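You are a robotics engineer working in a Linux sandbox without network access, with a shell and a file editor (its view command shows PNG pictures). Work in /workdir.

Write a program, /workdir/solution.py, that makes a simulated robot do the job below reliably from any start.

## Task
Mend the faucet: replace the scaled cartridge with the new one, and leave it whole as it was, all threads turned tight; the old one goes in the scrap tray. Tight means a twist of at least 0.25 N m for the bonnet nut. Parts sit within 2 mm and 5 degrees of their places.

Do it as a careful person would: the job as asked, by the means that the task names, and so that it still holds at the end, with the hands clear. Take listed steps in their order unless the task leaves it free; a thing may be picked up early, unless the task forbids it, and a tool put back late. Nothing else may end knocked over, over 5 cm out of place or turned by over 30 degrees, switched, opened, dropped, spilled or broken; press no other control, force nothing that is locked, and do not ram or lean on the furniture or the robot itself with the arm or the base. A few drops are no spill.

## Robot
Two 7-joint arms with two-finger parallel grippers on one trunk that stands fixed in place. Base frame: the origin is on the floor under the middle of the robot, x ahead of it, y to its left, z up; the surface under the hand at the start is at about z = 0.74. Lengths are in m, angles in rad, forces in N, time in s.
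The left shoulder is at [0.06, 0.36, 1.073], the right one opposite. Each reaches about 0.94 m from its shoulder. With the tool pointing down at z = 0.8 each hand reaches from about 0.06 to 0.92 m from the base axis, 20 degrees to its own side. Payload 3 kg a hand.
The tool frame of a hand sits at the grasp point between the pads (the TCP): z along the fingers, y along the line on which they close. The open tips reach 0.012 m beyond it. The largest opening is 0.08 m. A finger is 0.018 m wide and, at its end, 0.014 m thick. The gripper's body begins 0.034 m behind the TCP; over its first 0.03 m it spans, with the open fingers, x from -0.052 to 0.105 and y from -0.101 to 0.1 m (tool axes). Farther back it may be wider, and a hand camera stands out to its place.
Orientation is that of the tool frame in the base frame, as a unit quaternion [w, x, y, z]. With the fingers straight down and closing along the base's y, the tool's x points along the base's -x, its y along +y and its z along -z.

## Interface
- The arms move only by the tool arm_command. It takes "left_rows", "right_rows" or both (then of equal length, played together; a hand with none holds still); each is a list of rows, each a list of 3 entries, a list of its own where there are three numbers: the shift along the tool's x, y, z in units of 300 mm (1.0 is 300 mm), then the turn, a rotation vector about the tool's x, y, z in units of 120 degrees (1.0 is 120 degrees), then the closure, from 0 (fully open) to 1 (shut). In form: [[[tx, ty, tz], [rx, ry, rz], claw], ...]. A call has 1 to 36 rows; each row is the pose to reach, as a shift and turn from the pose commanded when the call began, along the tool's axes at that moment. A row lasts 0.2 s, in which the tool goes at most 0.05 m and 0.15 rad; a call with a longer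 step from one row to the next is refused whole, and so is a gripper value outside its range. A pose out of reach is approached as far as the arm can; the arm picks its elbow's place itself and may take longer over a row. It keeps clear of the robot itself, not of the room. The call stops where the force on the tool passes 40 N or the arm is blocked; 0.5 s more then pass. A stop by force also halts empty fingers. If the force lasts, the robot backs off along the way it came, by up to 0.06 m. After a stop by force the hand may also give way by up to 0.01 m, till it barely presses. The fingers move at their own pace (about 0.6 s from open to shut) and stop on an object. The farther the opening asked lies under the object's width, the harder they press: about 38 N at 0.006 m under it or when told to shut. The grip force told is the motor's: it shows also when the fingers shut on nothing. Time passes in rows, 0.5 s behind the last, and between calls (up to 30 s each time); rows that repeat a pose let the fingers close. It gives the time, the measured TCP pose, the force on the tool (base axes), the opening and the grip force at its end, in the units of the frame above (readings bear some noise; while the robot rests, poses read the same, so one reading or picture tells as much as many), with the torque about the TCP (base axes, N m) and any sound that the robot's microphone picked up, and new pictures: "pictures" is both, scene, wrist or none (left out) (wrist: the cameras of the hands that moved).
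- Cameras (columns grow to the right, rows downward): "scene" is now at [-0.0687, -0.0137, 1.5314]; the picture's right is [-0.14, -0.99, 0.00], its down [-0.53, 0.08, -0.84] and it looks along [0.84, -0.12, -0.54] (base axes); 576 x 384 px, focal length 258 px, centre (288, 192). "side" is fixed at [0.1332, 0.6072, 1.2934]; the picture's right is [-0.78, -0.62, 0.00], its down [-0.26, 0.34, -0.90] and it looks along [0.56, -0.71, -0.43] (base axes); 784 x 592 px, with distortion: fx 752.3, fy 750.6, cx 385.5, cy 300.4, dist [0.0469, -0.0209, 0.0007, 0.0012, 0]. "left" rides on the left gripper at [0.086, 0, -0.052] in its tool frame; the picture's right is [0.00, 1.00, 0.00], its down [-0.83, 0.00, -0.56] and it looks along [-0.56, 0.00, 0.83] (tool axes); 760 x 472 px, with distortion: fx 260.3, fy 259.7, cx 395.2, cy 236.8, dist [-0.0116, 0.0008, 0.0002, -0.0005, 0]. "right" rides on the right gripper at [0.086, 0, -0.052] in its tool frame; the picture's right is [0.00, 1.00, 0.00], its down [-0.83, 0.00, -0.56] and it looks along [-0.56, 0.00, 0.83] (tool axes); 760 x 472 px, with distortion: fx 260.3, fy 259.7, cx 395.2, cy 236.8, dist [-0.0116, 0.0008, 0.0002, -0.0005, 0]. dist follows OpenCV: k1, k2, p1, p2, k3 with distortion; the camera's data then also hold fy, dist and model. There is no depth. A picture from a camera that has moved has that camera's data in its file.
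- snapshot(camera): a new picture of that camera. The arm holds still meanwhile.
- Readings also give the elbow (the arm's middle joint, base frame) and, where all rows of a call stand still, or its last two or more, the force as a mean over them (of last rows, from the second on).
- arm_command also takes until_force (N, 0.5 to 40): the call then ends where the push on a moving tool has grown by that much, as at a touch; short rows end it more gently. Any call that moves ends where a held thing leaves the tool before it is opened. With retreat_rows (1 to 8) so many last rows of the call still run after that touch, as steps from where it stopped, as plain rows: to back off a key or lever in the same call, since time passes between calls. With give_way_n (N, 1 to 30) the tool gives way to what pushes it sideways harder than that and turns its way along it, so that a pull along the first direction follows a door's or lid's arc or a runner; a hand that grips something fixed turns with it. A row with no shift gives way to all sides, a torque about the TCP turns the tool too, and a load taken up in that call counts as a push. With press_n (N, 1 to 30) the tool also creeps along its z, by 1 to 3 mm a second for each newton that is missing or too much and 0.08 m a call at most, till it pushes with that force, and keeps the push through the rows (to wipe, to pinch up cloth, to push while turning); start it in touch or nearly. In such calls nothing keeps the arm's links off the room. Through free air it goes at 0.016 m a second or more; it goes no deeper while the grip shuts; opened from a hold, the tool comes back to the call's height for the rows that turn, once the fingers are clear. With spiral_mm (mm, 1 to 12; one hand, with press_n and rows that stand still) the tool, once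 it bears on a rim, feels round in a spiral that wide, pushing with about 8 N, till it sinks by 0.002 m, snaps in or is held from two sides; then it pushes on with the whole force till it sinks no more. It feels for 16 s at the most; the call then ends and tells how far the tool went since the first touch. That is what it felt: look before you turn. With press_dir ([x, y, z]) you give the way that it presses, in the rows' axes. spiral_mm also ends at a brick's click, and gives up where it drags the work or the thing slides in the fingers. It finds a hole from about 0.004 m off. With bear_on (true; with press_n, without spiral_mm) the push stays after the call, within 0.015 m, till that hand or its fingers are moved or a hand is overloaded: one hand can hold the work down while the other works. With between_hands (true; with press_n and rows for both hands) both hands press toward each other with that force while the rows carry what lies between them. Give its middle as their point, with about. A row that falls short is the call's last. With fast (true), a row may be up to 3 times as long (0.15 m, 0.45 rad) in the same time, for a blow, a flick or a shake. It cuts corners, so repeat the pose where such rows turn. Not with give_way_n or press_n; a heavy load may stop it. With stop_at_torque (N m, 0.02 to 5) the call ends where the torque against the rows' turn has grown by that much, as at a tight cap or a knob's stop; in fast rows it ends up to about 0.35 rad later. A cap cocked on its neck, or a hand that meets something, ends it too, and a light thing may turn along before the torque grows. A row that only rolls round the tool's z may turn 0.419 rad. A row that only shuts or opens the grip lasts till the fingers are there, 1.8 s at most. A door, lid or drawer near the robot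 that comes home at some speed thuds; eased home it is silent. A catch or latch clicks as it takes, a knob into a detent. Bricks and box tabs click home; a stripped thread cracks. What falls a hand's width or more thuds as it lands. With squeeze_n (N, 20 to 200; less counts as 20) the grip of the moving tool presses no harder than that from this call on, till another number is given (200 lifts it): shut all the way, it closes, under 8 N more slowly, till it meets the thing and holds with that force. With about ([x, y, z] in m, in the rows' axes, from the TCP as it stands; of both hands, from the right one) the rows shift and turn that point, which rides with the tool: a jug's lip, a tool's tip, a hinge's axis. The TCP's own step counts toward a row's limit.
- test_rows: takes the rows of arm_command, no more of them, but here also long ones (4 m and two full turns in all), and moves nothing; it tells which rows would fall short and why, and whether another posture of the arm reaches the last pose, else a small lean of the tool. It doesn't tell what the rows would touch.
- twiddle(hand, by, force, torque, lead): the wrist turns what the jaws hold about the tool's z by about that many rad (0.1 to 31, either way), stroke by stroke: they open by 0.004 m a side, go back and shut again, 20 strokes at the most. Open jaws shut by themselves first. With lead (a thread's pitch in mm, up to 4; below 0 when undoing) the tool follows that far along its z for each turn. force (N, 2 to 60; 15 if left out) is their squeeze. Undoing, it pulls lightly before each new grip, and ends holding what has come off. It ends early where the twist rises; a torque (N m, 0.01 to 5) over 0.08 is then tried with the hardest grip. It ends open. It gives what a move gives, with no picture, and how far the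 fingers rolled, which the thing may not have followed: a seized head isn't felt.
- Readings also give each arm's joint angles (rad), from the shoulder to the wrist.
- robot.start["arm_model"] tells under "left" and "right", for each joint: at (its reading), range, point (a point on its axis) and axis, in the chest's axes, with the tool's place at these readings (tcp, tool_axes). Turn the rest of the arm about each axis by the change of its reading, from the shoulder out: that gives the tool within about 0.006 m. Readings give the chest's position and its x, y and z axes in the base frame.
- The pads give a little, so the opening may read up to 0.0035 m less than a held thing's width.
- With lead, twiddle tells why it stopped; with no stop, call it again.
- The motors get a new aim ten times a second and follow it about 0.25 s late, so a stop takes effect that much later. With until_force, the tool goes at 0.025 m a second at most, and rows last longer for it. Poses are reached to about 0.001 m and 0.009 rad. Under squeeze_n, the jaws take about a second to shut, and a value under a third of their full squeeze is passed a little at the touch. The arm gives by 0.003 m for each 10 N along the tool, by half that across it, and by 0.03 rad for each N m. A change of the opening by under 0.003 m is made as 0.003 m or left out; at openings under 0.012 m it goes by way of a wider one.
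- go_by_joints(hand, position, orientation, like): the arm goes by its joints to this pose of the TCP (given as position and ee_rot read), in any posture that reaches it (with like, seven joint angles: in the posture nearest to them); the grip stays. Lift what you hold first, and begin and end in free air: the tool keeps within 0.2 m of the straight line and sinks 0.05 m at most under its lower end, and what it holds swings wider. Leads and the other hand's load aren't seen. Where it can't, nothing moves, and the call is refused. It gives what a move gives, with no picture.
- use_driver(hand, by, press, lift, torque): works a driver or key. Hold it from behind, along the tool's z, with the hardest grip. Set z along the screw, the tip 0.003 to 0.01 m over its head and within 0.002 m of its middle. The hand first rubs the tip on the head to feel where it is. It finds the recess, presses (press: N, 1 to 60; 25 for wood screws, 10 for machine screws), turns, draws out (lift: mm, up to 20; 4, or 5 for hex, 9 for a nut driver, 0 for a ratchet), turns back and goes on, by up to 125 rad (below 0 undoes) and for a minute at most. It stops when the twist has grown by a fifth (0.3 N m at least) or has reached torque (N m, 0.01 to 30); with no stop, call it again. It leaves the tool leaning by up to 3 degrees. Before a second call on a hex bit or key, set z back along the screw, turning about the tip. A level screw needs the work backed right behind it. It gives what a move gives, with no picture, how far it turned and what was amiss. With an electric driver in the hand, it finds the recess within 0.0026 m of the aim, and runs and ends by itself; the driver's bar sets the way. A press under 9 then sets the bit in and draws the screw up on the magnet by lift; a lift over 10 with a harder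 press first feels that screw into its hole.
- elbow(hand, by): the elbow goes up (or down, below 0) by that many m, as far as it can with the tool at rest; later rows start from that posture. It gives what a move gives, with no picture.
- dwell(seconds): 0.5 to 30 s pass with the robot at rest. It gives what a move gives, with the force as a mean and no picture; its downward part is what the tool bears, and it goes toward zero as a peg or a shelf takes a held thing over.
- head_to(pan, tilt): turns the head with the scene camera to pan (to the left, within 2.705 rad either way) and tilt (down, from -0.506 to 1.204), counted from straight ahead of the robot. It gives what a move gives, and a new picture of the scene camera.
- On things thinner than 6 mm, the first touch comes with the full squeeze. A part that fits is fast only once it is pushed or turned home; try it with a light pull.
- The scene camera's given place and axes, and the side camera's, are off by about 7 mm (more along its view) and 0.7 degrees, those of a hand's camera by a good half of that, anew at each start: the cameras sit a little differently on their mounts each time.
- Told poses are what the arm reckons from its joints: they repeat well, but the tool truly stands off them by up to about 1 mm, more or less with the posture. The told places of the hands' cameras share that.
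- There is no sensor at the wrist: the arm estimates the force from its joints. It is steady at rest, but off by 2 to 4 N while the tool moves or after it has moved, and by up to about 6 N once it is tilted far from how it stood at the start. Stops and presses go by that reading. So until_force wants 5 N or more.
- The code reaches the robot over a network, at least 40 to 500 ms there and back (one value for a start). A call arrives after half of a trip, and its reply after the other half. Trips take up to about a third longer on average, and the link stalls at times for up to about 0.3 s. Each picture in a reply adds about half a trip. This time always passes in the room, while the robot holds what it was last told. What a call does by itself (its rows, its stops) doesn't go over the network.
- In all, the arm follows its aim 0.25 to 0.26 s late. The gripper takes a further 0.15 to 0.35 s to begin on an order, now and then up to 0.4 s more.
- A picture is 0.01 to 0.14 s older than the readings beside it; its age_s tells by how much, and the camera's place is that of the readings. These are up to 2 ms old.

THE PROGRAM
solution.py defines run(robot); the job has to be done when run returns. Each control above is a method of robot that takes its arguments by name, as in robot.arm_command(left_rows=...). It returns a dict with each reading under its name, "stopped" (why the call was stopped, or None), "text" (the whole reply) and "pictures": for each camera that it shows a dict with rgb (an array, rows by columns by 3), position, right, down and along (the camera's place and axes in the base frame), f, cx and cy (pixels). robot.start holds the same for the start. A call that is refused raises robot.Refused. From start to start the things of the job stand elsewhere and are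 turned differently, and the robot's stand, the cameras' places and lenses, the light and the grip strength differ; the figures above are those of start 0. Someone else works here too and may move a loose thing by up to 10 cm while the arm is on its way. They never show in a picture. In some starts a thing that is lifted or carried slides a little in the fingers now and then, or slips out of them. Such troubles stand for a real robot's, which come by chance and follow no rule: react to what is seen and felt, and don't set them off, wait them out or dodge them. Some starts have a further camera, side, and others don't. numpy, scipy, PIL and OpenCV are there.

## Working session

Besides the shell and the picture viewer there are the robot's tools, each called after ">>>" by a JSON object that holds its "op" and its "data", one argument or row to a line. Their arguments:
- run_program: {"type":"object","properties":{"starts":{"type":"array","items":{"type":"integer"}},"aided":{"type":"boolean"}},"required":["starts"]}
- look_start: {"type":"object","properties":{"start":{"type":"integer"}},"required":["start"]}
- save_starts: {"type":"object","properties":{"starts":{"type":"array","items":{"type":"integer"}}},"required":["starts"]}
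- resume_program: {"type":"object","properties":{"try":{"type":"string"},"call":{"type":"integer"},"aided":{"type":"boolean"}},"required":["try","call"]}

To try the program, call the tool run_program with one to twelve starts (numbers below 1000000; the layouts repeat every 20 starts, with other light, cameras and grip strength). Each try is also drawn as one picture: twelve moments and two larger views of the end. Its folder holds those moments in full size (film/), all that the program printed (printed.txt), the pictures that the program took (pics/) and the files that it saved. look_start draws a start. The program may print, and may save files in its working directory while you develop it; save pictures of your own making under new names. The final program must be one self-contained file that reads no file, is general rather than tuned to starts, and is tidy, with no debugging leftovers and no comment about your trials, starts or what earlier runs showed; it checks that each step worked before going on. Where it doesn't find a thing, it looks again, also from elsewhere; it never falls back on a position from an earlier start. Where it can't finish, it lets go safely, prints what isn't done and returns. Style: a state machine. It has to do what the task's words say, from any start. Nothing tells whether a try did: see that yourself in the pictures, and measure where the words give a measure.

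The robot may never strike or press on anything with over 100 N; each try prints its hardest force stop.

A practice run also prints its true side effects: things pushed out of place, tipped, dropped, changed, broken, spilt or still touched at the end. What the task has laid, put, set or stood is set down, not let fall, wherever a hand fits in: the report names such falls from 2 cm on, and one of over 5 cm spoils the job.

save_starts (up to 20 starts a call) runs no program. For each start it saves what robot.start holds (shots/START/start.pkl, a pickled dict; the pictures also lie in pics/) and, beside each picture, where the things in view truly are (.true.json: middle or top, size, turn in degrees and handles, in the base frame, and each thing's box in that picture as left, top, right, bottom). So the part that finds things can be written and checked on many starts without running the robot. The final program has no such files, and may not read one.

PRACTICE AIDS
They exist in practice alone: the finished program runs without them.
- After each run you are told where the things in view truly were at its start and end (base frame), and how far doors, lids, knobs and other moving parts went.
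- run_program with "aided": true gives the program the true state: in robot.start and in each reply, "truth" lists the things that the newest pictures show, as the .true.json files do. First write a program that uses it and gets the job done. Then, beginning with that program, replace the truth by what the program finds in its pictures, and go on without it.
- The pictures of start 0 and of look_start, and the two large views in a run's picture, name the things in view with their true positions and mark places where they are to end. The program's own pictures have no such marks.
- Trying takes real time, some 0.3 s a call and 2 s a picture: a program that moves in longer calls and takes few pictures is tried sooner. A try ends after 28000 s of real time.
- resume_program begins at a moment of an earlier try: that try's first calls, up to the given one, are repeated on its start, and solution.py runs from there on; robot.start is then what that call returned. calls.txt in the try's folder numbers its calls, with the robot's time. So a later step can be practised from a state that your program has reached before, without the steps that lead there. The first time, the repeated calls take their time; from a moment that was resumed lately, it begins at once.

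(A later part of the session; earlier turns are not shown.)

```bash
cd /workdir && cat src/d_scene.py
```

```text
# ---------------------------------------------------------------------------------------------
# What is known of the bench
# ---------------------------------------------------------------------------------------------

TABLE_GUESS = 0.74
SURE = 0.45           # an outline that matches at least this well is taken to be the thing
SOCKET = upright(0.085 * UP, math.pi / 2)
STEM_TOP = 0.150
TRAY_FLOOR = 0.004


def on_bench(point):
    return 0.25 < point[0] < 1.0 and abs(point[1]) < 0.62


def lean_of(grasp):
    """The angle, about the closing line, between the axis of a held part and the hand's."""
    return math.atan2(grasp.R[0, 2], -grasp.R[2, 2])


class Part:
    """A part of the faucet.

    seat is its pose in the faucet's frame, and entry how far above that it first meets the faucet.
    top and waist are the (height, width) in mm at which it is gripped when it stands and when it
    does not; sides is from how many sides it can be gripped standing.
    """

    def __init__(self, name, model, colour, seat, entry, top, waist, sides):
        self.name, self.model, self.colour, self.seat, self.entry = name, model, colour, seat, entry
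        self.top, self.waist, self.sides = np.multiply(top, MM), np.multiply(waist, MM), sides
        self.is_cartridge, self.is_round = sides == 4, sides > 4
        self.seated, self.pose = True, None

    @property
    def stands(self):
        return self.pose.tilt < 0.3

    @property
    def width(self):
        return (self.top if self.stands else self.waist)[1]

    def middle(self, pose):
        return pose.to_world(self.model.middle)

    def lowest(self, pose):
        return pose.to_world(self.model.skin)[:, 2].min()

    def rests(self):
        """The ways in which the part may stand or lie on a level top, with its middle over the origin."""
        tilts = (0, math.pi / 2, 1.15) if self.is_cartridge else (0, math.pi / 2, math.pi) if self.is_round else (0,)
        poses = [Pose(R=turn(yaw * UP) @ turn(tilt * Y)) for tilt in tilts
                 for yaw in round_about(1 if self.is_round and tilt != math.pi / 2 else 24)]
        return [pose.shifted(-self.middle(pose) * (X + Y)).raised(-self.lowest(pose)) for pose in poses]

    def grips(self, table):
        """Tool poses that hold the part where it is, with the closing line level."""
        point = self.pose.to_world((self.top if self.stands else self.waist)[0] * UP)
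        point[2] = max(point[2], table + (0.013 if self.stands else 0.018))
        if self.stands or self.pose.tilt > 2.8:
            yaws = self.pose.yaw + round_about(self.sides)
        else:
            yaws = bearing(self.pose.R[:, 2]) + round_about(2)
        return [hand_pose(point, yaw, pitch).raised(0.012 * math.cos(pitch) + 0.009 * abs(math.sin(pitch)) - 0.012)
                for yaw in yaws for pitch in np.arange(-6, 5) * 0.15]

    def squared(self, grasp):
        """A pose in the tool frame, put right as shut fingers do it: centred and square to the closing line."""
        frame = hand_pose((0, 0, 0), 0, lean_of(grasp))
        roll = (frame.inverse() @ grasp).yaw
        if self.is_cartridge and np.linalg.norm(grasp.p) > 0.045:
            roll -= wrap(roll, math.pi / 2)
        axes = frame.rolled(roll).R
        return Pose(self.middle(grasp) * [1, 0, 1] - axes @ self.model.middle, axes)

    def placings(self, grasp, spot, tilt):
        """Tool poses at which the held part rests on a spot with its axis at that tilt."""
        pitch = wrap(tilt - lean_of(grasp))
        tools = [hand_pose(spot, yaw, pitch) for yaw in round_about(12)] if -1.0 < pitch < 0.65 else []
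        return [tool.shifted(spot - [*self.middle(tool @ grasp)[:2], self.lowest(tool @ grasp)]) for tool in tools]


class Scene:
    """Where the faucet, its parts and the things around it are."""

    def __init__(self):
        self.old = Part("scaled cartridge", OLD, "brown", SOCKET, 0.022, (60, 9), (27, 35), 4)
        self.new = Part("new cartridge", NEW, "blue", SOCKET, 0.022, (60, 9), (27, 35), 4)
        self.nut = Part("bonnet nut", NUT, "brass", upright(0.096 * UP), 0.012, (24.5, 48), (19, 48), 24)
        self.dome = Part("trim dome", DOME, "shine", upright(0.092 * UP), 0.030, (28.5, 55), (22, 55), 24)
        self.handle = Part("handle", HANDLE, "shine", upright(0.135 * UP), 0.015, (14.5, 42), (14.5, 42), 2)
        self.parts = [self.old, self.new, self.nut, self.dome, self.handle]
        self.new.seated = False
        self.faucet = self.tray = self.board = self.leaflet = None

    @property
    def table(self):
        return TABLE_GUESS if self.faucet is None else self.faucet.p[2]

    def seat(self, part):
        return self.faucet @ part.seat

    def assembly(self):
        """The faucet with the parts that now sit on it."""
        model = BODY
        for part in self.parts:
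            if part.seated:
                model = model.plus(part.model, part.seat)
        return model

    def things(self, *but):
        """All that is known to stand on the table, as (model, pose)."""
        known = [(BODY, self.faucet), (SPOUT_END, self.faucet), (TRAY, self.tray), (BOARD, self.board),
                 (LEAFLET, self.leaflet)] + [(part.model, part.pose) for part in self.parts if part not in but]
        return [(model, pose) for model, pose in known if pose is not None]

    @contextlib.contextmanager
    def without(self, part):
        """The scene as it will be once a part is picked up."""
        pose, part.pose = part.pose, None
        try:
            yield
        finally:
            part.pose = pose

    def occupied(self, points, margin, *but):
        return np.any([model.holds(pose.to_local(points), margin) for model, pose in self.things(*but)], axis=0)

    def is_free(self, points, margin):
        return points[:, 2].min() > self.table - 2 * MM and not self.occupied(points, margin).any()

    def on_faucet(self, part):
        return np.linalg.norm(self.faucet.to_local(part.middle(part.pose))[:2]) < 0.03

    def in_tray(self, part):
        x, y, z = self.tray.to_local(part.middle(part.pose))
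        return abs(x) < 0.05 and abs(y) < 0.07 and z < 0.045

    def free_spots(self, view):
        """Places of bare table that are well clear of all things, the handiest first."""
        handiest = self.faucet.p - 0.15 * X
        spots = handiest + lattice((140, 400, 0), (20, 20, 1))
        spots = spots[(spots[:, 0] > 0.4) & ~self.occupied(spots + 0.02 * UP, 0.085)]
        chosen, patch = [], lattice((45, 45, 0), (9, 9, 1))
        for spot in sorted(spots, key=lambda spot: np.linalg.norm(spot - handiest)):
            apart = all(np.linalg.norm(spot - other) > 0.05 for other in chosen)
            if apart and (view.share_of("table", spot + patch) or 0) > 0.7:
                chosen.append(spot)
        return chosen[:8]

    def set_faucet(self, pose):
        """A slight lean of the fitted model is the camera's; what counts is the axis at the top."""
        top = 0.125 * UP
        self.faucet = upright(pose.to_world(top) - top, pose.yaw)
        for part in self.parts:
            if part.seated:
                part.pose = self.seat(part)

    def track_faucet(self, view):
        """Bring the faucet's pose up to date from a view; False if it isn't seen near its last place."""
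        model = self.assembly()
        view = view.among((p.model, p.pose) for p in self.parts if not p.seated and p.pose is not None)
        is_close = np.linalg.norm(view.camera.pose.p - self.faucet.p) < 0.33
        freedom = dict(shift=(3, 3, 2 if is_close else 0.05), twist=(0.3, 0.3, 3))
        near = fit(model, self.faucet, [view], **freedom)
        guesses = [self.faucet.rolled(angle) for angle in np.arange(-4, 5) * 0.05]
        wide = seek(model, guesses, view, lattice((24, 24, 0), (1.5, 1.5, 1)), keep=2, **freedom)
        match, pose = max((view.match(model, near), near), wide, key=lambda entry: entry[0])
        if match >= SURE:
            self.set_faucet(pose)
        return match >= SURE

    def find_faucet(self, view):
        """Look for the faucet wherever something shines."""
        model, spots = self.assembly(), []
        for middle, _ in view.blobs("shine", self.table + 0.09, 1e-5, 4e-3):
            if on_bench(middle) and all(np.linalg.norm(middle - spot) > 0.04 for spot in spots):
                spots.append(middle)
        column = Model(*BODY.solids[1:3], *[Placed(p.model.solids[0], p.seat) for p in self.parts if p.seated])
        shifts = lattice((60, 60, 0), (2, 2, 1))
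        rough = []
        for spot in spots:
            guess = upright([spot[0], spot[1], self.table])
            scores = view.sweep(column, guess, shifts)
            rough.append((scores.max(), guess.p + shifts[scores.argmax()]))
        found = [seek(model, [upright(p, yaw) for yaw in round_about(48)], view, lattice((6, 6, 0), (2, 2, 1)),
                      keep=2, shift=(4, 4, 2), twist=(0.3, 0.3, 5))
                 for _, p in sorted(rough, key=lambda entry: -entry[0])[:4]]
        match, pose = max(found, key=lambda entry: entry[0], default=(0, None))
        if match >= SURE:
            self.set_faucet(pose)
        return match >= SURE

    def find_flat(self, view, model, colour, z):
        """The pose of the tray or the board, from its patch of colour."""
        size = model.high[:2] - model.low[:2]
        for _, rim in view.blobs(colour, self.table + z, 0.6 * size.prod(), 1.7 * size.prod(), gap=7):
            centre, sides, angle = cv2.minAreaRect(np.float32(rim[:, :2]))
            if on_bench(centre) and (np.abs(np.sort(sides) - size) < 0.045).all():
                yaw = math.radians(angle + (90 if sides[0] > sides[1] else 0))
                guesses = [upright([*centre, self.table], yaw + a) for a in (-0.08, 0, 0.08)]
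                match, pose = seek(model, guesses, view.among([(BODY, self.faucet)]), lattice((24, 24, 0), (2, 2, 1)),
                                   keep=2, shift=(6, 6, 0.3), twist=(0.1, 0.1, 4))
                return pose if match > 0.3 else guesses[1]
        return None

    def find_leaflet(self, view):
        """The leaflet leans back from the line where its white meets the table."""
        bright = cv2.morphologyEx(view.mask("white") & view.mask("shine"), cv2.MORPH_OPEN, np.ones((3, 3), np.uint8))
        x, y = np.meshgrid(np.arange(0.55, 1.15, 0.004), np.arange(-0.75, 0.55, 0.01))
        floor = np.stack([x, y, 0 * x + self.table], -1)
        pixels = view.camera.project(floor)
        seen = view.among(self.things()[:2]).shows(floor.reshape(-1, 3)).reshape(x.shape)
        white, green = (sample(np.float32(mask), pixels) * seen for mask in (bright, view.mask("table") & ~bright))
        edge = (green[:, :-6] + green[:, 1:-5] > 1.5) & (white[:, 4:-2] < 0.5) & (white[:, 5:-1] + white[:, 6:] > 1.2)
        foot, best = floor[:, 4:-2][edge], ([], 0.0)
        for yaw in np.arange(-0.7, 0.7, 0.02):
            depth = foot @ heading(yaw)
            for line in np.abs(depth - depth[:, None]) < 0.004:
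                if line.sum() > len(best[0]):
                    best = np.flatnonzero(line), yaw
        if len(best[0]) < 15:
            return None
        guess = upright(np.median(foot[best[0]], axis=0), best[1])
        return seek(LEAFLET, [guess], view, lattice((6, 150, 0), (3, 2, 1)) @ guess.R.T,
                    shift=(5, 10, 0.3), twist=(0.1, 0.1, 2))[1]

    def survey(self, view):
        """Note the things that only stand by, as far as the view shows them."""
        self.tray = self.find_flat(view, TRAY, "red", 0.025) or self.tray
        self.board = self.find_flat(view, BOARD, "wood", 0.012) or self.board
        self.leaflet = self.find_leaflet(view) or self.leaflet

    def shows_tray(self, view):
        """Whether the tray is still in its place: red within its rim and not around it."""
        view = view.among(self.things()[:2] + [(p.model, p.pose) for p in self.parts if p.pose is not None])
        grid = lattice((90, 110, 0), (5, 5, 1))
        beyond = (np.abs(grid[:, :2]) - TRAY.high[:2]).max(1)
        within = view.share_of("red", self.tray.to_world(grid[beyond < -0.01] + 0.02 * UP))
        around = view.among([(TRAY, self.tray)]).share_of("red", self.tray.to_world(grid[beyond > 0.012]))
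        return (within or 0) > 0.7 and (around or 0) < 0.15

    def rating(self, part, view, pose):
        """How well a part at a pose explains the view, by outline and colour."""
        return view.match(part.model, pose) * min(1.0, 0.3 + view.colour_match(part.model, pose))

    def best_roll(self, part, views, pose, count):
        """Turn a cartridge about its axis till its rib and square stem fit the views."""
        barrel, keys = Model(*part.model.solids[:2]), Model(*part.model.solids[2:])

        def evidence(rolled):
            total = 0.0
            for view in views:
                behind = view.among([(barrel, rolled)])
                total += (behind.support(keys, rolled) - 0.3).sum()
                total -= 20 * (behind.share_of("blue", rolled.to_world(keys.skins[1] * [1, 0.6, 1])) or 0.0)
            return total
        return max((pose.rolled(angle) for angle in round_about(count)), key=evidence)

    def refine(self, part, pose, views):
        """Fit a loose part near a pose to the views, of which the last is the closest: (rating, pose)."""
        views = [view.among(self.things(part)) for view in views]
        freedom = dict(shift=(4, 4, 4), twist=(4, 4, 8))
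        pose = seek(part.model, [pose], views[-1], lattice((15, 15, 9), (1, 1, 3)), **freedom)[1]
        pose = fit(part.model, pose, views, reach=4, **freedom)
        if part.is_cartridge:
            pose = fit(part.model, self.best_roll(part, views, pose, 36), views, reach=3, **freedom)
        rating = self.rating(part, views[-1], pose)
        return rating, upright(part.middle(pose) - part.model.middle, pose.yaw) if pose.tilt < 0.06 else pose

    def track(self, part, views):
        """Bring a part's pose up to date; False if the last view doesn't show it about there."""
        if part.seated:
            return self.track_faucet(views[-1])
        rating, pose = self.refine(part, part.pose, views)
        if rating >= SURE:
            part.pose = pose
        return rating >= SURE

    def track_held(self, part, view, tool, grasp):
        """How a part now sits in the fingers; None if it isn't seen there."""
        guess, axes = tool @ grasp, tool.R
        freedom = dict(shift=(2, 0.5, 3), twist=(0.5, 4, 5), axes=axes)
        near = fit(part.model, guess, [view], **freedom)
        guesses = [guess.turned(angle * axes[:, 1], tool.p) for angle in np.arange(-5, 6) * 0.12]
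        wide = seek(part.model, guesses, view, lattice((12, 0, 18), (1, 1, 1)) @ axes.T, **freedom)
        match, pose = max((view.match(part.model, near) + 0.02, near), wide, key=lambda entry: entry[0])
        if part.is_cartridge:
            pose = self.best_roll(part, [view], pose, 4)
        return part.squared(tool.inverse() @ pose) if match >= SURE else None

    def perched(self, part, view):
        """The likeliest pose that a part may have on top of the faucet."""
        seat, rise = self.seat(part), (STEM_TOP - part.seat.p[2]) / 2
        leans = [0 * X] + [0.25 * heading(angle) for angle in round_about(6)]
        guesses = [seat.rolled(roll).turned(lean, part.middle(seat)).raised(rise) for lean in leans
                   for roll in round_about(24 if part is self.handle else 1)]
        pose = seek(part.model, guesses, view, lattice((6, 6, rise / MM + 2), (2, 2, 2)),
                    shift=(4, 4, 4), twist=(5, 5, 10))[1]
        return [pose] if pose.p[2] > seat.p[2] - 0.006 else []

    def candidates(self, part, view, spots=None):
        """Poses that a lost part may have in the view, the likeliest first; spots are where to try."""
        view = view.among(self.things(part))
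        if spots is None:
            spots = []
            for middle, _ in view.blobs(part.colour, self.table + 0.025, 2e-5, 8e-3):
                unexplained = on_bench(middle) and view.shows(middle[None] + 0.01 * UP)[0]
                if unexplained and all(np.linalg.norm(middle - spot) > 0.02 for spot in spots):
                    spots.append(middle)
        poses, rests = self.perched(part, view), part.rests()
        for spot in spots:
            guesses = [rest.shifted([spot[0], spot[1], self.table + 0.008]) for rest in rests]
            pose = seek(part.model, guesses, view, lattice((24, 24, 0), (2, 2, 1)),
                        keep=4, shift=(8, 8, 8), twist=(5, 5, 10))[1]
            skin = pose.to_world(part.model.skin)
            if view.shows(skin).mean() > 0.4 and self.occupied(skin, -2 * MM, part).mean() < 0.2:
                poses.append(pose)
        rated = sorted(((self.rating(part, view, pose), pose) for pose in poses), key=lambda entry: -entry[0])
        return [pose for rating, pose in rated if rating > 0.75 * SURE]
```

```bash
cd /workdir && cat ex/dev.py dv/spy.py; ls runs/023_start0 | head -30; grep -n "PRESS_DOME" -A40 runs/023_start4/log.txt | cut -c1-260 | head -70
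```

```text
def _truepose(t):
    c=np.array(t['centre']); a=math.radians(t['yaw']); n=t['name']; c[2]=t['foot_top_z'][0]
    if 'handle' in n: a+=math.pi; c-=0.026*heading(a)
    if 'old faucet' in n: a+=math.pi; c-=0.0495*heading(a)
    if 'cartridge' in n: a-=math.pi/2; c-=0.0013*heading(a)
    return upright(c,a)
_TN={'handle':'faucet handle'}
_f=lambda v,k=1000:'['+' '.join(f'{x*k:.1f}' for x in v)+']'
def _err(spy,name,pose,model=None):
    t=spy.now.get(_TN.get(name,name))
    if t is None or pose is None: return ''
    if t['tilt']>8 and model: return f'ERR mid {_f(pose.to_world(model.middle)-t["centre"])} tilt {math.degrees(pose.tilt):.0f} true {t["tilt"]}'
    P=_truepose(t); return f'ERR {_f(pose.p-P.p)} yaw {math.degrees(wrap(pose.yaw-P.yaw)):.1f} tilt {math.degrees(pose.tilt):.1f} true {t["tilt"]}'
def _hook(cls,name,after=None,before=None):
    f=getattr(cls,name)
    def g(*a,**k):
        if before: before(*a,**k)
        t0=_time.process_time(); r=f(*a,**k)
        if after: after(r,_time.process_time()-t0,*a,**k)
        return r
    setattr(cls,name,g)
def print(*a):
    log('##',*a); builtins.print(*[str(x)[:170] for x in a])
def dev_run(robot,setup=None):
    spy=Spy(robot); job=Repair(spy); S=job.scene
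    P=lambda p:None if p is None else f'{_f(p.p)} yaw {math.degrees(p.yaw):.0f} tilt {math.degrees(p.tilt):.0f}'
    H=lambda p:None if p is None else f'{_f(p.p)} yaw {math.degrees(hand_yaw(p)):.0f} tilt {math.degrees(hand_tilt(p)):.0f}'
    pk=lambda p:None if p is None else (p.p,p.R)
    spy.extra=lambda:dict(mount={h.name:pk(h.mount) for h in (job.left,job.right)},told={h.name:pk(mean_pose(h.told_mounts)) if h.told_mounts else None for h in (job.left,job.right)},held={h.name:h.held and (h.held.name,pk(h.grasp)) for h in (job.left,job.right)},scene=dict({k:pk(getattr(S,k)) for k in ('faucet','tray','board','leaflet')},parts={p.name:(p.seated,pk(p.pose)) for p in S.parts}))
    for st,f in list(job.actions.items()):
        def g(st=st,f=f):
            log('==',st.name,'t',spy.last['t']); spy.tag=st.name.lower(); return f()
        job.actions[st]=g
    last={}
    _hook(View,'match',lambda r,t,*a:last.update(m=max(r,last.get('m',0))))
    clear=lambda *a,**k:last.clear()
    _hook(Scene,'track_faucet',lambda r,t,s,v:log('  faucet',r,f'm {last.get("m",0):.2f}',P(s.faucet),_err(spy,'old faucet',s.faucet)),clear)
    _hook(Scene,'find_faucet',lambda r,t,s,v:log('  FIND faucet',r,P(s.faucet),_err(spy,'old faucet',s.faucet),f'{t:.1f}s'))
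    _hook(Scene,'survey',lambda r,t,s,v:log('  survey tray',P(s.tray),'board',P(s.board),'leaflet',P(s.leaflet)))
    _hook(Scene,'shows_tray',lambda r,t,s,v:log('  shows_tray',r))
    _hook(Scene,'refine',lambda r,t,s,part,*a:log('  refine',part.name,f'r {r[0]:.2f}',P(r[1]),_err(spy,part.name,r[1],part.model)))
    _hook(Scene,'track_held',lambda r,t,s,part,v,tool,g:log('  held',part.name,f'm {last.get("m",0):.2f}',r and f'{_f(r.p)} lean {math.degrees(lean_of(r)):.1f} shift {_f(r.p-g.p)} rot {math.degrees(np.linalg.norm(turn_vector(r.R@g.R.T))):.0f}',r and _err(spy,part.name,tool@r,part.model)),clear)
    _hook(Scene,'candidates',lambda r,t,s,part,*a:log('  candidates',part.name,[P(p) for p in r[:4]],f'{t:.1f}s'))
    _hook(Mechanic,'plan',lambda r,t,s,h,part,pl:log('  plan',h.name,part.name,r and (H(r[0]),round(r[1],3)),f'{t:.1f}s'))
    _hook(Mechanic,'examine',lambda r,t,s,part,g:log('  examine',part.name,r,P(part.pose),f'{t:.1f}s'))
    _hook(Mechanic,'calibrate',lambda r,t,s,h:log('  mount',h.name,_f(h.mount.p),len(h.told_mounts)))
    _hook(Mechanic,'gap',lambda r,t,s,h:log(f'  gap {r*1000:.1f}'))
    _hook(Hand,'reaches',lambda r,t,h,p:r or log('  NOT REACHED',H(p)))
    if setup: setup(job,spy)
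    try: job.run()
    except Exception:
        import traceback; log(traceback.format_exc()); builtins.print(traceback.format_exc()[-700:])
    builtins.print(f'[t {spy.last["t"]:.0f} calls {spy.calls} pics {spy.n} cpu {_time.process_time():.0f}]')
def run(robot): dev_run(robot)


import builtins, pickle, time as _time
np.set_printoptions(precision=4, suppress=True, linewidth=200)
_LOG = open('log.txt', 'w')
def log(*a):
    builtins.print(*a, file=_LOG, flush=True)
class Spy:
    """dev only: logs calls and keeps pictures with the truth"""
    def __init__(s, robot):
        s._r = robot; s.start = robot.start; s.Refused = robot.Refused; s.n = 0; s.calls = 0; s.last = dict(robot.start); s.tag = ''; s.truth = {}; s.extra = lambda: {}
        s.note(robot.start)
    def note(s, r):
        T = r.get('truth') or []
        s.now = {t['name']: t for t in T if 'centre' in t}; s.truth.update(s.now)
    def __getattr__(s, name):
        def f(**k):
            r = getattr(s._r, name)(**k); s.calls += 1
            if name == 'snapshot':
                s.n += 1; s.note(r); pic = r['pictures'][k['camera']]
                pickle.dump(dict(pic={a: b for a, b in pic.items() if a != 'rgb'}, jpg=cv2.imencode('.png', pic['rgb'][:, :, ::-1])[1], state={a: b for a, b in s.last.items() if a not in ('pictures', 'text', 'truth', 'arm_model')}, truth=s.now, hand=k['camera'], **s.extra()), open(f'{s.n:03d}_{s.tag}.pkl', 'wb'))
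                log(f'   c{s.calls} pic {s.n} {k["camera"]}', sorted(r) if s.n == 1 else '')
            elif 'right_position' in r:
                s.last = r; h = 'left' if 'left_rows' in k or k.get('hand') == 'left' else 'right'
                o = {a: b for a, b in k.items() if not a.endswith('_rows')}
                log(f'   c{s.calls} t{r["t"]:.0f} {h[0]} n{len(k.get(h + "_rows", []))} {o or ""} p{r[h + "_position"]} j7 {r[h + "_joint angles"][6]} w {r[h + "_width"]} F{r[h + "_wrist_force"]} Tz {r[h + "_wrist_torque"][2]}', r.get('heard') or '', r['stopped'] or '')
            return r
        return f
001_survey.pkl
002_survey.pkl
003_survey.pkl
004_survey.pkl
005_survey.pkl
006_survey.pkl
007_survey.pkl
008_survey.pkl
009_pull_handle.pkl
010_pull_handle.pkl
011_pull_handle.pkl
012_pull_handle.pkl
013_pull_handle.pkl
014_pull_handle.pkl
015_pull_dome.pkl
016_pull_dome.pkl
017_pull_dome.pkl
018_pull_dome.pkl
019_pull_dome.pkl
020_pull_dome.pkl
021_unscrew_nut.pkl
022_unscrew_nut.pkl
023_unscrew_nut.pkl
024_unscrew_nut.pkl
025_unscrew_nut.pkl
026_unscrew_nut.pkl
027_unscrew_nut.pkl
028_unscrew_nut.pkl
029_unscrew_nut.pkl
030_unscrew_nut.pkl
415:== PRESS_DOME t 562.8
416-  plan right trim dome ('[481.5 -38.1 767.3] yaw 45 tilt 0', np.float64(0.079)) 0.0s
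417-   c314 t565 r n1  p[0.7313, 0.0002, 0.9193] j7 -1.171 w 0.08 F[-0.4, 0.6, -0.4] Tz 0.04  
418-   c315 t567 r n8  p[0.4816, -0.0381, 0.9187] j7 -0.087 w 0.08 F[0.8, 0.0, -1.1] Tz 0.15  
419-   c316 t572 r n21 {'until_force': 12} p[0.4816, -0.0378, 0.8175] j7 -0.03 w 0.08 F[0.8, -0.2, 1.6] Tz 0.04  
420-   c317 pic 66 right 
421-  refine trim dome r 0.77 [481.3 -38.5 739.1] yaw 90 tilt 0 ERR [-0.7 -1.5 -0.9] yaw 179.7 tilt 0.0 true 0
422-  plan right trim dome ('[481.3 -38.5 767.6] yaw 45 tilt 0', np.float64(0.079)) 0.0s
423-   c318 t574 r n2  p[0.4815, -0.0379, 0.8175] j7 -0.03 w 0.08 F[0.8, -0.3, 1.6] Tz 0.03  
424-   c319 t575 r n3 {'until_force': 12} p[0.482, -0.0379, 0.8022] j7 -0.002 w 0.08 F[0.0, 0.0, 1.5] Tz 0.05  
425-   c320 t578 r n7 {'until_force': 12} p[0.4811, -0.039, 0.7679] j7 0.017 w 0.08 F[0.3, 0.1, 1.6] Tz 0.15  
426-   c321 pic 67 right 
427-  refine trim dome r 0.78 [481.1 -38.3 739.5] yaw 90 tilt 0 ERR [-0.9 -1.3 -0.5] yaw 179.7 tilt 0.0 true 0
428-   c322 t579 r n1 {'until_force': 12} p[0.481, -0.0392, 0.7679] j7 0.002 w 0.08 F[0.3, -0.8, 0.4] Tz 0.21  
429-   c323 t581 r n2  p[0.481, -0.0392, 0.7679] j7 0.007 w 0.0552 F[0.4, -0.6, 0.4] Tz 0.19  
430-   c324 t583 r n6 {'until_force': 12} p[0.481, -0.0391, 0.793] j7 -0.007 w 0.0552 F[0.2, 0.1, -1.8] Tz 0.11  
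431-   c325 pic 68 right 
432-  held trim dome m 0.76 [-1.3 0.0 28.7] lean 0.0 shift [-0.5 0.0 0.3] rot 0 ERR [-0.9 -0.6 -0.8] yaw 179.6 tilt 0.3 true 0
433-   c326 t586 r n4  p[0.4806, -0.0388, 0.8998] j7 -0.075 w 0.0552 F[-0.2, 1.2, -1.5] Tz -0.07  
434-   c327 t588 r n8  p[0.7292, 0.0009, 0.9378] j7 0.021 w 0.0552 F[0.2, 0.5, -0.1] Tz 0.14  
435-   c328 pic 69 right 
436-  held trim dome m 0.77 [-1.2 0.0 28.7] lean 0.1 shift [0.1 0.0 -0.1] rot 0 ERR [-0.4 -0.5 -0.9] yaw 179.8 tilt 0.1 true 0
437-  faucet True m 0.73 [731.2 -0.2 738.7] yaw 90 tilt 0 ERR [-0.8 -0.7 -1.3] yaw -0.2 tilt 0.0 true 0
438-   c329 t591 r n1  p[0.73, -0.0004, 0.9292] j7 0.019 w 0.0552 F[0.5, 0.4, 0.1] Tz 0.03  
439-   c330 t595 r n14 {'until_force': 6} p[0.7295, -0.0, 0.8964] j7 0.023 w 0.0552 F[-0.4, 0.5, -0.4] Tz 0.07  
440-   c331 pic 70 right 
441-  held trim dome m 0.76 [-1.3 0.0 28.7] lean 0.2 shift [-0.1 0.0 0.0] rot 0 ERR [-0.9 -0.4 -0.4] yaw 179.7 tilt 0.2 true 0
442-  faucet True m 0.73 [731.2 -0.5 738.1] yaw 90 tilt 0 ERR [-0.8 -1.0 -1.9] yaw -0.0 tilt 0.0 true 0
443-  gap 37.5
444-   c332 t597 r n1  p[0.7296, -0.0009, 0.8944] j7 0.021 w 0.0552 F[-0.1, 0.3, 0.3] Tz 0.13  
445-   c333 t601 r n18 {'until_force': 6} p[0.7303, -0.0004, 0.861] j7 0.014 w 0.0552 F[-0.3, 0.5, 1.7] Tz 0.01  stopped in row 16 (right hand): the force on the tool changed by as much as was asked; the commanded pose now lies on the row's line, as far along 
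446-   c334 pic 71 right 
447-  held trim dome m 0.70 [-1.2 0.0 28.6] lean 0.2 shift [0.1 0.0 -0.0] rot 0 ERR [0.0 -0.8 -0.6] yaw 179.1 tilt 0.2 true 0
448-  faucet True m 0.71 [730.7 0.1 738.0] yaw 90 tilt 0 ERR [-1.3 -0.4 -2.0] yaw -0.2 tilt 0.0 true 0
449-  gap 2.4
450-   c335 t605 r n10 {'press_n': 20, 'press_dir': [0.0005196066577602022, -0.0019305385822931001, 0.9999980015128521]} p[0.7307, -0.0006, 0.8598] j7 0.012 w 0.0552 F[-7.6, -3.0, 20.5] Tz -0.03 snap 
451-   c336 t607 r n2  p[0.7307, -0.0006, 0.8598] j7 0.012 w 0.079 F[0.3, 0.4, 0.9] Tz 0.0  
452-   c337 t609 r n4  p[0.73, -0.0009, 0.8986] j7 0.014 w 0.079 F[-0.5, 0.6, -2.2] Tz -0.12  
453-## Trying to press the trim dome on: the right arm fell short
454-== RECOVER t 608.7
455-   c338 t610 r n2  p[0.73, -0.0009, 0.8981] j7 0.014 w 0.079 F[-0.6, 0.7, -2.1] Tz -0.12  
--
457:== PRESS_DOME t 611.5
458-  plan right trim dome ('[730.9 0.1 860.9] yaw 30 tilt 0', np.float64(0.079)) 0.0s
459-   c340 t613 r n2  p[0.7309, 0.0002, 0.9122] j7 0.014 w 0.079 F[-1.1, 0.3, 0.3] Tz 0.01  
460-   c341 pic 72 right 
461-  refine trim dome r 0.66 [731.4 0.1 831.1] yaw 75 tilt 0 ERR [-0.6 -0.9 -0.9] yaw 179.1 tilt 0.0 true 0
462-  plan right trim dome ('[731.4 0.1 859.6] yaw 30 tilt 0', np.float64(0.079)) 0.0s
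463-   c342 t614 r n2  p[0.731, 0.0001, 0.9117] j7 0.012 w 0.079 F[-0.9, 0.1, -0.2] Tz 0.13  
464-   c343 t616 r n4 {'until_force': 12} p[0.7308, 0.0004, 0.8947] j7 0.014 w 0.079 F[-0.4, -0.5, 1.4] Tz 0.07  
465-   c344 t618 r n8 {'until_force': 12} p[0.7319, -0.0002, 0.8593] j7 0.014 w 0.079 F[-0.3, 0.6, 1.0] Tz 0.23  
466-   c345 pic 73 right 
467-  refine trim dome r 0.78 [731.1 0.2 831.4] yaw 75 tilt 0 ERR [-0.9 -0.8 -0.6] yaw 179.0 tilt 0.0 true 0
468-   c346 t620 r n1 {'until_force': 12} p[0.7319, -0.0001, 0.8595] j7 0.014 w 0.079 F[-0.3, 0.7, 0.8] Tz 0.22  
469-   c347 t622 r n2  p[0.731, -0.0003, 0.8597] j7 0.023 w 0.0556 F[-0.3, 0.5, 0.1] Tz 0.02  
470-   c348 t626 r n13  p[0.7315, 0.0001, 0.8731] j7 0.023 w 0.0556 F[-3.0, -1.9, -0.7] Tz 0.02 pop 
471-   c349 t629 r n12 {'until_force': 12} p[0.7311, 0.0, 0.9295] j7 0.019 w 0.0556 F[0.0, 0.2, -1.9] Tz -0.01  
472-   c350 pic 74 right 
473-  held trim dome m 0.79 [-0.6 0.0 28.5] lean -0.0 shift [-0.3 0.0 0.2] rot 0 ERR [-0.8 -0.6 -0.9] yaw 179.1 tilt 0.1 true 0
474-   c351 t631 r n1  p[0.7301, 0.0004, 0.936] j7 0.019 w 0.0556 F[-0.3, 0.2, -0.8] Tz 0.14  
475-   c352 pic 75 right 
476-  held trim dome m 0.80 [-0.7 0.0 28.4] lean 0.0 shift [-0.0 0.0 -0.0] rot 0 ERR [-1.0 -0.5 -1.5] yaw 179.0 tilt 0.1 true 0
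477-  faucet True m 0.74 [731.1 -0.2 738.3] yaw 90 tilt 0 ERR [-0.9 -0.7 -1.7] yaw -0.2 tilt 0.0 true 0
478-   c353 t633 r n1  p[0.7301, -0.0008, 0.9287] j7 0.019 w 0.0556 F[-0.1, 0.0, 0.7] Tz 0.11  
479-   c354 t636 r n14 {'until_force': 6} p[0.73, -0.0008, 0.8949] j7 0.021 w 0.0556 F[-0.5, 0.3, 1.1] Tz 0.15  
480-   c355 pic 76 right 
481-  held trim dome m 0.76 [-0.7 0.0 28.4] lean 0.1 shift [-0.1 0.0 0.0] rot 0 ERR [-0.6 -0.2 -1.3] yaw 179.0 tilt 0.1 true 0
482-  faucet True m 0.72 [731.3 -0.3 738.2] yaw 90 tilt 0 ERR [-0.7 -0.8 -1.8] yaw -0.1 tilt 0.0 true 0
483-  gap 36.5
484-   c356 t638 r n1  p[0.7302, -0.0006, 0.8937] j7 0.023 w 0.0556 F[-0.5, 0.9, 1.1] Tz 0.14  
```

```bash
cd /workdir && for s in 0 4 18; do echo "--- $s"; grep -n "press_n': [123][0-9]" -A4 runs/023_start$s/log.txt | sed -e "s/'press_dir': \[[^]]*\]//" | cut -c1-200 | head -24; done; ls runs/023_start4 | grep -v pkl; sed -n 333,340p runs/023_start4/calls.txt | cut -c1-400
```

```text
--- 0
419:   c308 t485 r n10 {'press_n': 20, } p[0.631, -0.1, 0.86] j7 0.082 w 0.0556 F[-9.4, -2.7, 20.2] Tz 0.14 snap 
420-   c309 t486 r n2  p[0.631, -0.1, 0.86] j7 0.084 w 0.0796 F[-0.5, -1.0, 1.6] Tz 0.17  
421-   c310 t488 r n4  p[0.6315, -0.1002, 0.9012] j7 0.056 w 0.0796 F[-0.6, 1.1, -1.1] Tz -0.04  
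422-## Trying to press the trim dome on: the right arm fell short
423-== RECOVER t 488.0
--
479:   c345 t537 r n10 {'press_n': 20, } p[0.6322, -0.0992, 0.8599] j7 0.072 w 0.0556 F[-7.2, -1.5, 19.8] Tz 0.14 snap 
480-   c346 t539 r n2  p[0.6322, -0.0992, 0.8599] j7 0.072 w 0.0796 F[-1.5, -0.2, 2.2] Tz 0.17  
481-   c347 t540 r n4  p[0.6326, -0.1003, 0.9008] j7 0.04 w 0.0796 F[-0.3, 1.2, -1.5] Tz -0.06  
482-## Trying to press the trim dome on: the right arm fell short
483-== RECOVER t 540.2
--
518:   c368 t571 r n10 {'press_n': 20, } p[0.6319, -0.0995, 0.8607] j7 0.059 w 0.0548 F[-9.0, -4.2, 20.3] Tz 0.12 snap 
519-   c369 t573 r n2  p[0.6318, -0.0995, 0.8607] j7 0.059 w 0.079 F[-0.1, 0.4, 0.8] Tz 0.1  
520-   c370 t575 r n4  p[0.6326, -0.0999, 0.9002] j7 0.031 w 0.079 F[-1.2, 0.0, 0.6] Tz 0.04  
521-## Trying to press the trim dome on: the right arm fell short
522-== RECOVER t 574.7
--
558:   c392 t607 r n10 {'press_n': 20, } p[0.6313, -0.0992, 0.8597] j7 0.052 w 0.0556 F[-8.2, -3.1, 18.7] Tz 0.1 snap 
559-   c393 t608 r n2  p[0.6313, -0.0992, 0.8596] j7 0.052 w 0.0796 F[-1.3, 0.3, 2.5] Tz 0.09  
560-   c394 t610 r n4  p[0.6317, -0.1004, 0.9011] j7 0.028 w 0.0796 F[0.7, -0.1, -2.0] Tz -0.02  
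561-## Trying to press the trim dome on: the right arm fell short
562-== GIVE_UP t 609.9
--- 4
450:   c335 t605 r n10 {'press_n': 20, } p[0.7307, -0.0006, 0.8598] j7 0.012 w 0.0552 F[-7.6, -3.0, 20.5] Tz -0.03 snap 
451-   c336 t607 r n2  p[0.7307, -0.0006, 0.8598] j7 0.012 w 0.079 F[0.3, 0.4, 0.9] Tz 0.0  
452-   c337 t609 r n4  p[0.73, -0.0009, 0.8986] j7 0.014 w 0.079 F[-0.5, 0.6, -2.2] Tz -0.12  
453-## Trying to press the trim dome on: the right arm fell short
454-== RECOVER t 608.7
--
490:   c359 t646 r n10 {'press_n': 20, } p[0.731, -0.0001, 0.8595] j7 0.023 w 0.0556 F[-9.1, -5.2, 20.4] Tz 0.06 snap 
491-   c360 t648 r n2  p[0.731, -0.0001, 0.8596] j7 0.023 w 0.0796 F[-0.1, 0.1, 0.3] Tz 0.05  
492-   c361 t650 r n4  p[0.7305, -0.0004, 0.8972] j7 0.019 w 0.0796 F[-0.2, 0.1, -0.7] Tz 0.07  
493-## Trying to press the trim dome on: the right arm fell short
494-== RECOVER t 649.8
--
529:   c382 t686 r n10 {'press_n': 20, } p[0.7313, 0.0001, 0.8596] j7 0.005 w 0.0556 F[-7.7, -3.3, 19.6] Tz 0.36 snap 
530-   c383 t688 r n2  p[0.7313, 0.0002, 0.8595] j7 0.007 w 0.0796 F[0.9, 0.3, -0.1] Tz 0.36  
531-   c384 t690 r n4  p[0.7312, -0.0006, 0.8967] j7 0.002 w 0.0796 F[-0.1, 0.2, -2.2] Tz 0.0  
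532-## Trying to press the trim dome on: the right arm fell short
533-== RECOVER t 689.5
--
569:   c406 t727 r n10 {'press_n': 20, } p[0.7316, 0.0002, 0.86] j7 0.016 w 0.0548 F[-7.5, -4.3, 18.8] Tz 0.18 snap 
570-   c407 t729 r n2  p[0.7316, 0.0002, 0.86] j7 0.017 w 0.0788 F[0.2, 0.9, 0.4] Tz 0.15  
571-   c408 t731 r n4  p[0.7314, 0.0004, 0.8986] j7 0.012 w 0.0788 F[0.8, -0.1, -1.8] Tz -0.02  
572-## Trying to press the trim dome on: the right arm fell short
573-== RECOVER t 730.7
--
--- 18
648:   c472 t793 r n10 {'press_n': 20, } p[0.6819, -0.1, 0.8599] j7 0.279 w 0.055 F[-5.5, -1.9, 19.1] Tz 0.12 snap 
649-   c473 t795 r n2  p[0.6819, -0.0999, 0.8599] j7 0.279 w 0.0789 F[1.1, -0.6, 2.3] Tz 0.1  
650-   c474 t796 r n4  p[0.6829, -0.1007, 0.9002] j7 0.267 w 0.0789 F[-0.1, -0.2, 1.6] Tz 0.04  
651-## Trying to press the trim dome on: the right arm fell short
652-== RECOVER t 796.4
--
688:   c496 t832 r n10 {'press_n': 20, } p[0.6818, -0.0999, 0.8604] j7 0.283 w 0.0552 F[-5.1, -1.4, 19.5] Tz 0.35 snap 
689-   c497 t834 r n2  p[0.6818, -0.0998, 0.8603] j7 0.283 w 0.0791 F[1.4, 0.1, 2.6] Tz 0.32  
690-   c498 t836 r n4  p[0.6821, -0.1005, 0.9012] j7 0.269 w 0.0791 F[0.7, -0.2, 0.8] Tz -0.05  
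691-## Trying to press the trim dome on: the right arm fell short
692-== RECOVER t 836.0
--
728:   c520 t872 r n10 {'press_n': 20, } p[0.682, -0.0998, 0.86] j7 0.272 w 0.0552 F[-5.5, -5.0, 19.5] Tz 0.31 snap 
729-   c521 t874 r n2  p[0.682, -0.0999, 0.86] j7 0.272 w 0.0791 F[2.1, -1.2, 2.2] Tz 0.24  
730-   c522 t876 r n4  p[0.6828, -0.1001, 0.9015] j7 0.257 w 0.0791 F[1.5, 0.2, 1.6] Tz -0.14  
731-## Trying to press the trim dome on: the right arm fell short
732-== RECOVER t 875.6
--
767:   c543 t911 r n10 {'press_n': 20, } p[0.6824, -0.0998, 0.86] j7 0.026 w 0.0552 F[-9.0, -5.0, 20.3] Tz 0.25 snap 
768-   c544 t913 r n2  p[0.6824, -0.0998, 0.8599] j7 0.028 w 0.0791 F[0.6, -1.4, 2.0] Tz 0.18  
769-   c545 t915 r n4  p[0.6825, -0.1006, 0.8999] j7 0.007 w 0.0791 F[2.6, -0.2, 1.2] Tz 0.01  
770-## Trying to press the trim dome on: the right arm fell short
771-== RECOVER t 914.9
--
calls.txt
film
film.png
log.txt
pics
printed.txt
solution.py
333 601.0 s arm_command
334 601.3 s snapshot
335 604.7 s arm_command
336 607.1 s arm_command
337 608.7 s arm_command
338 609.9 s arm_command
339 611.5 s arm_command
340 612.7 s arm_command
```

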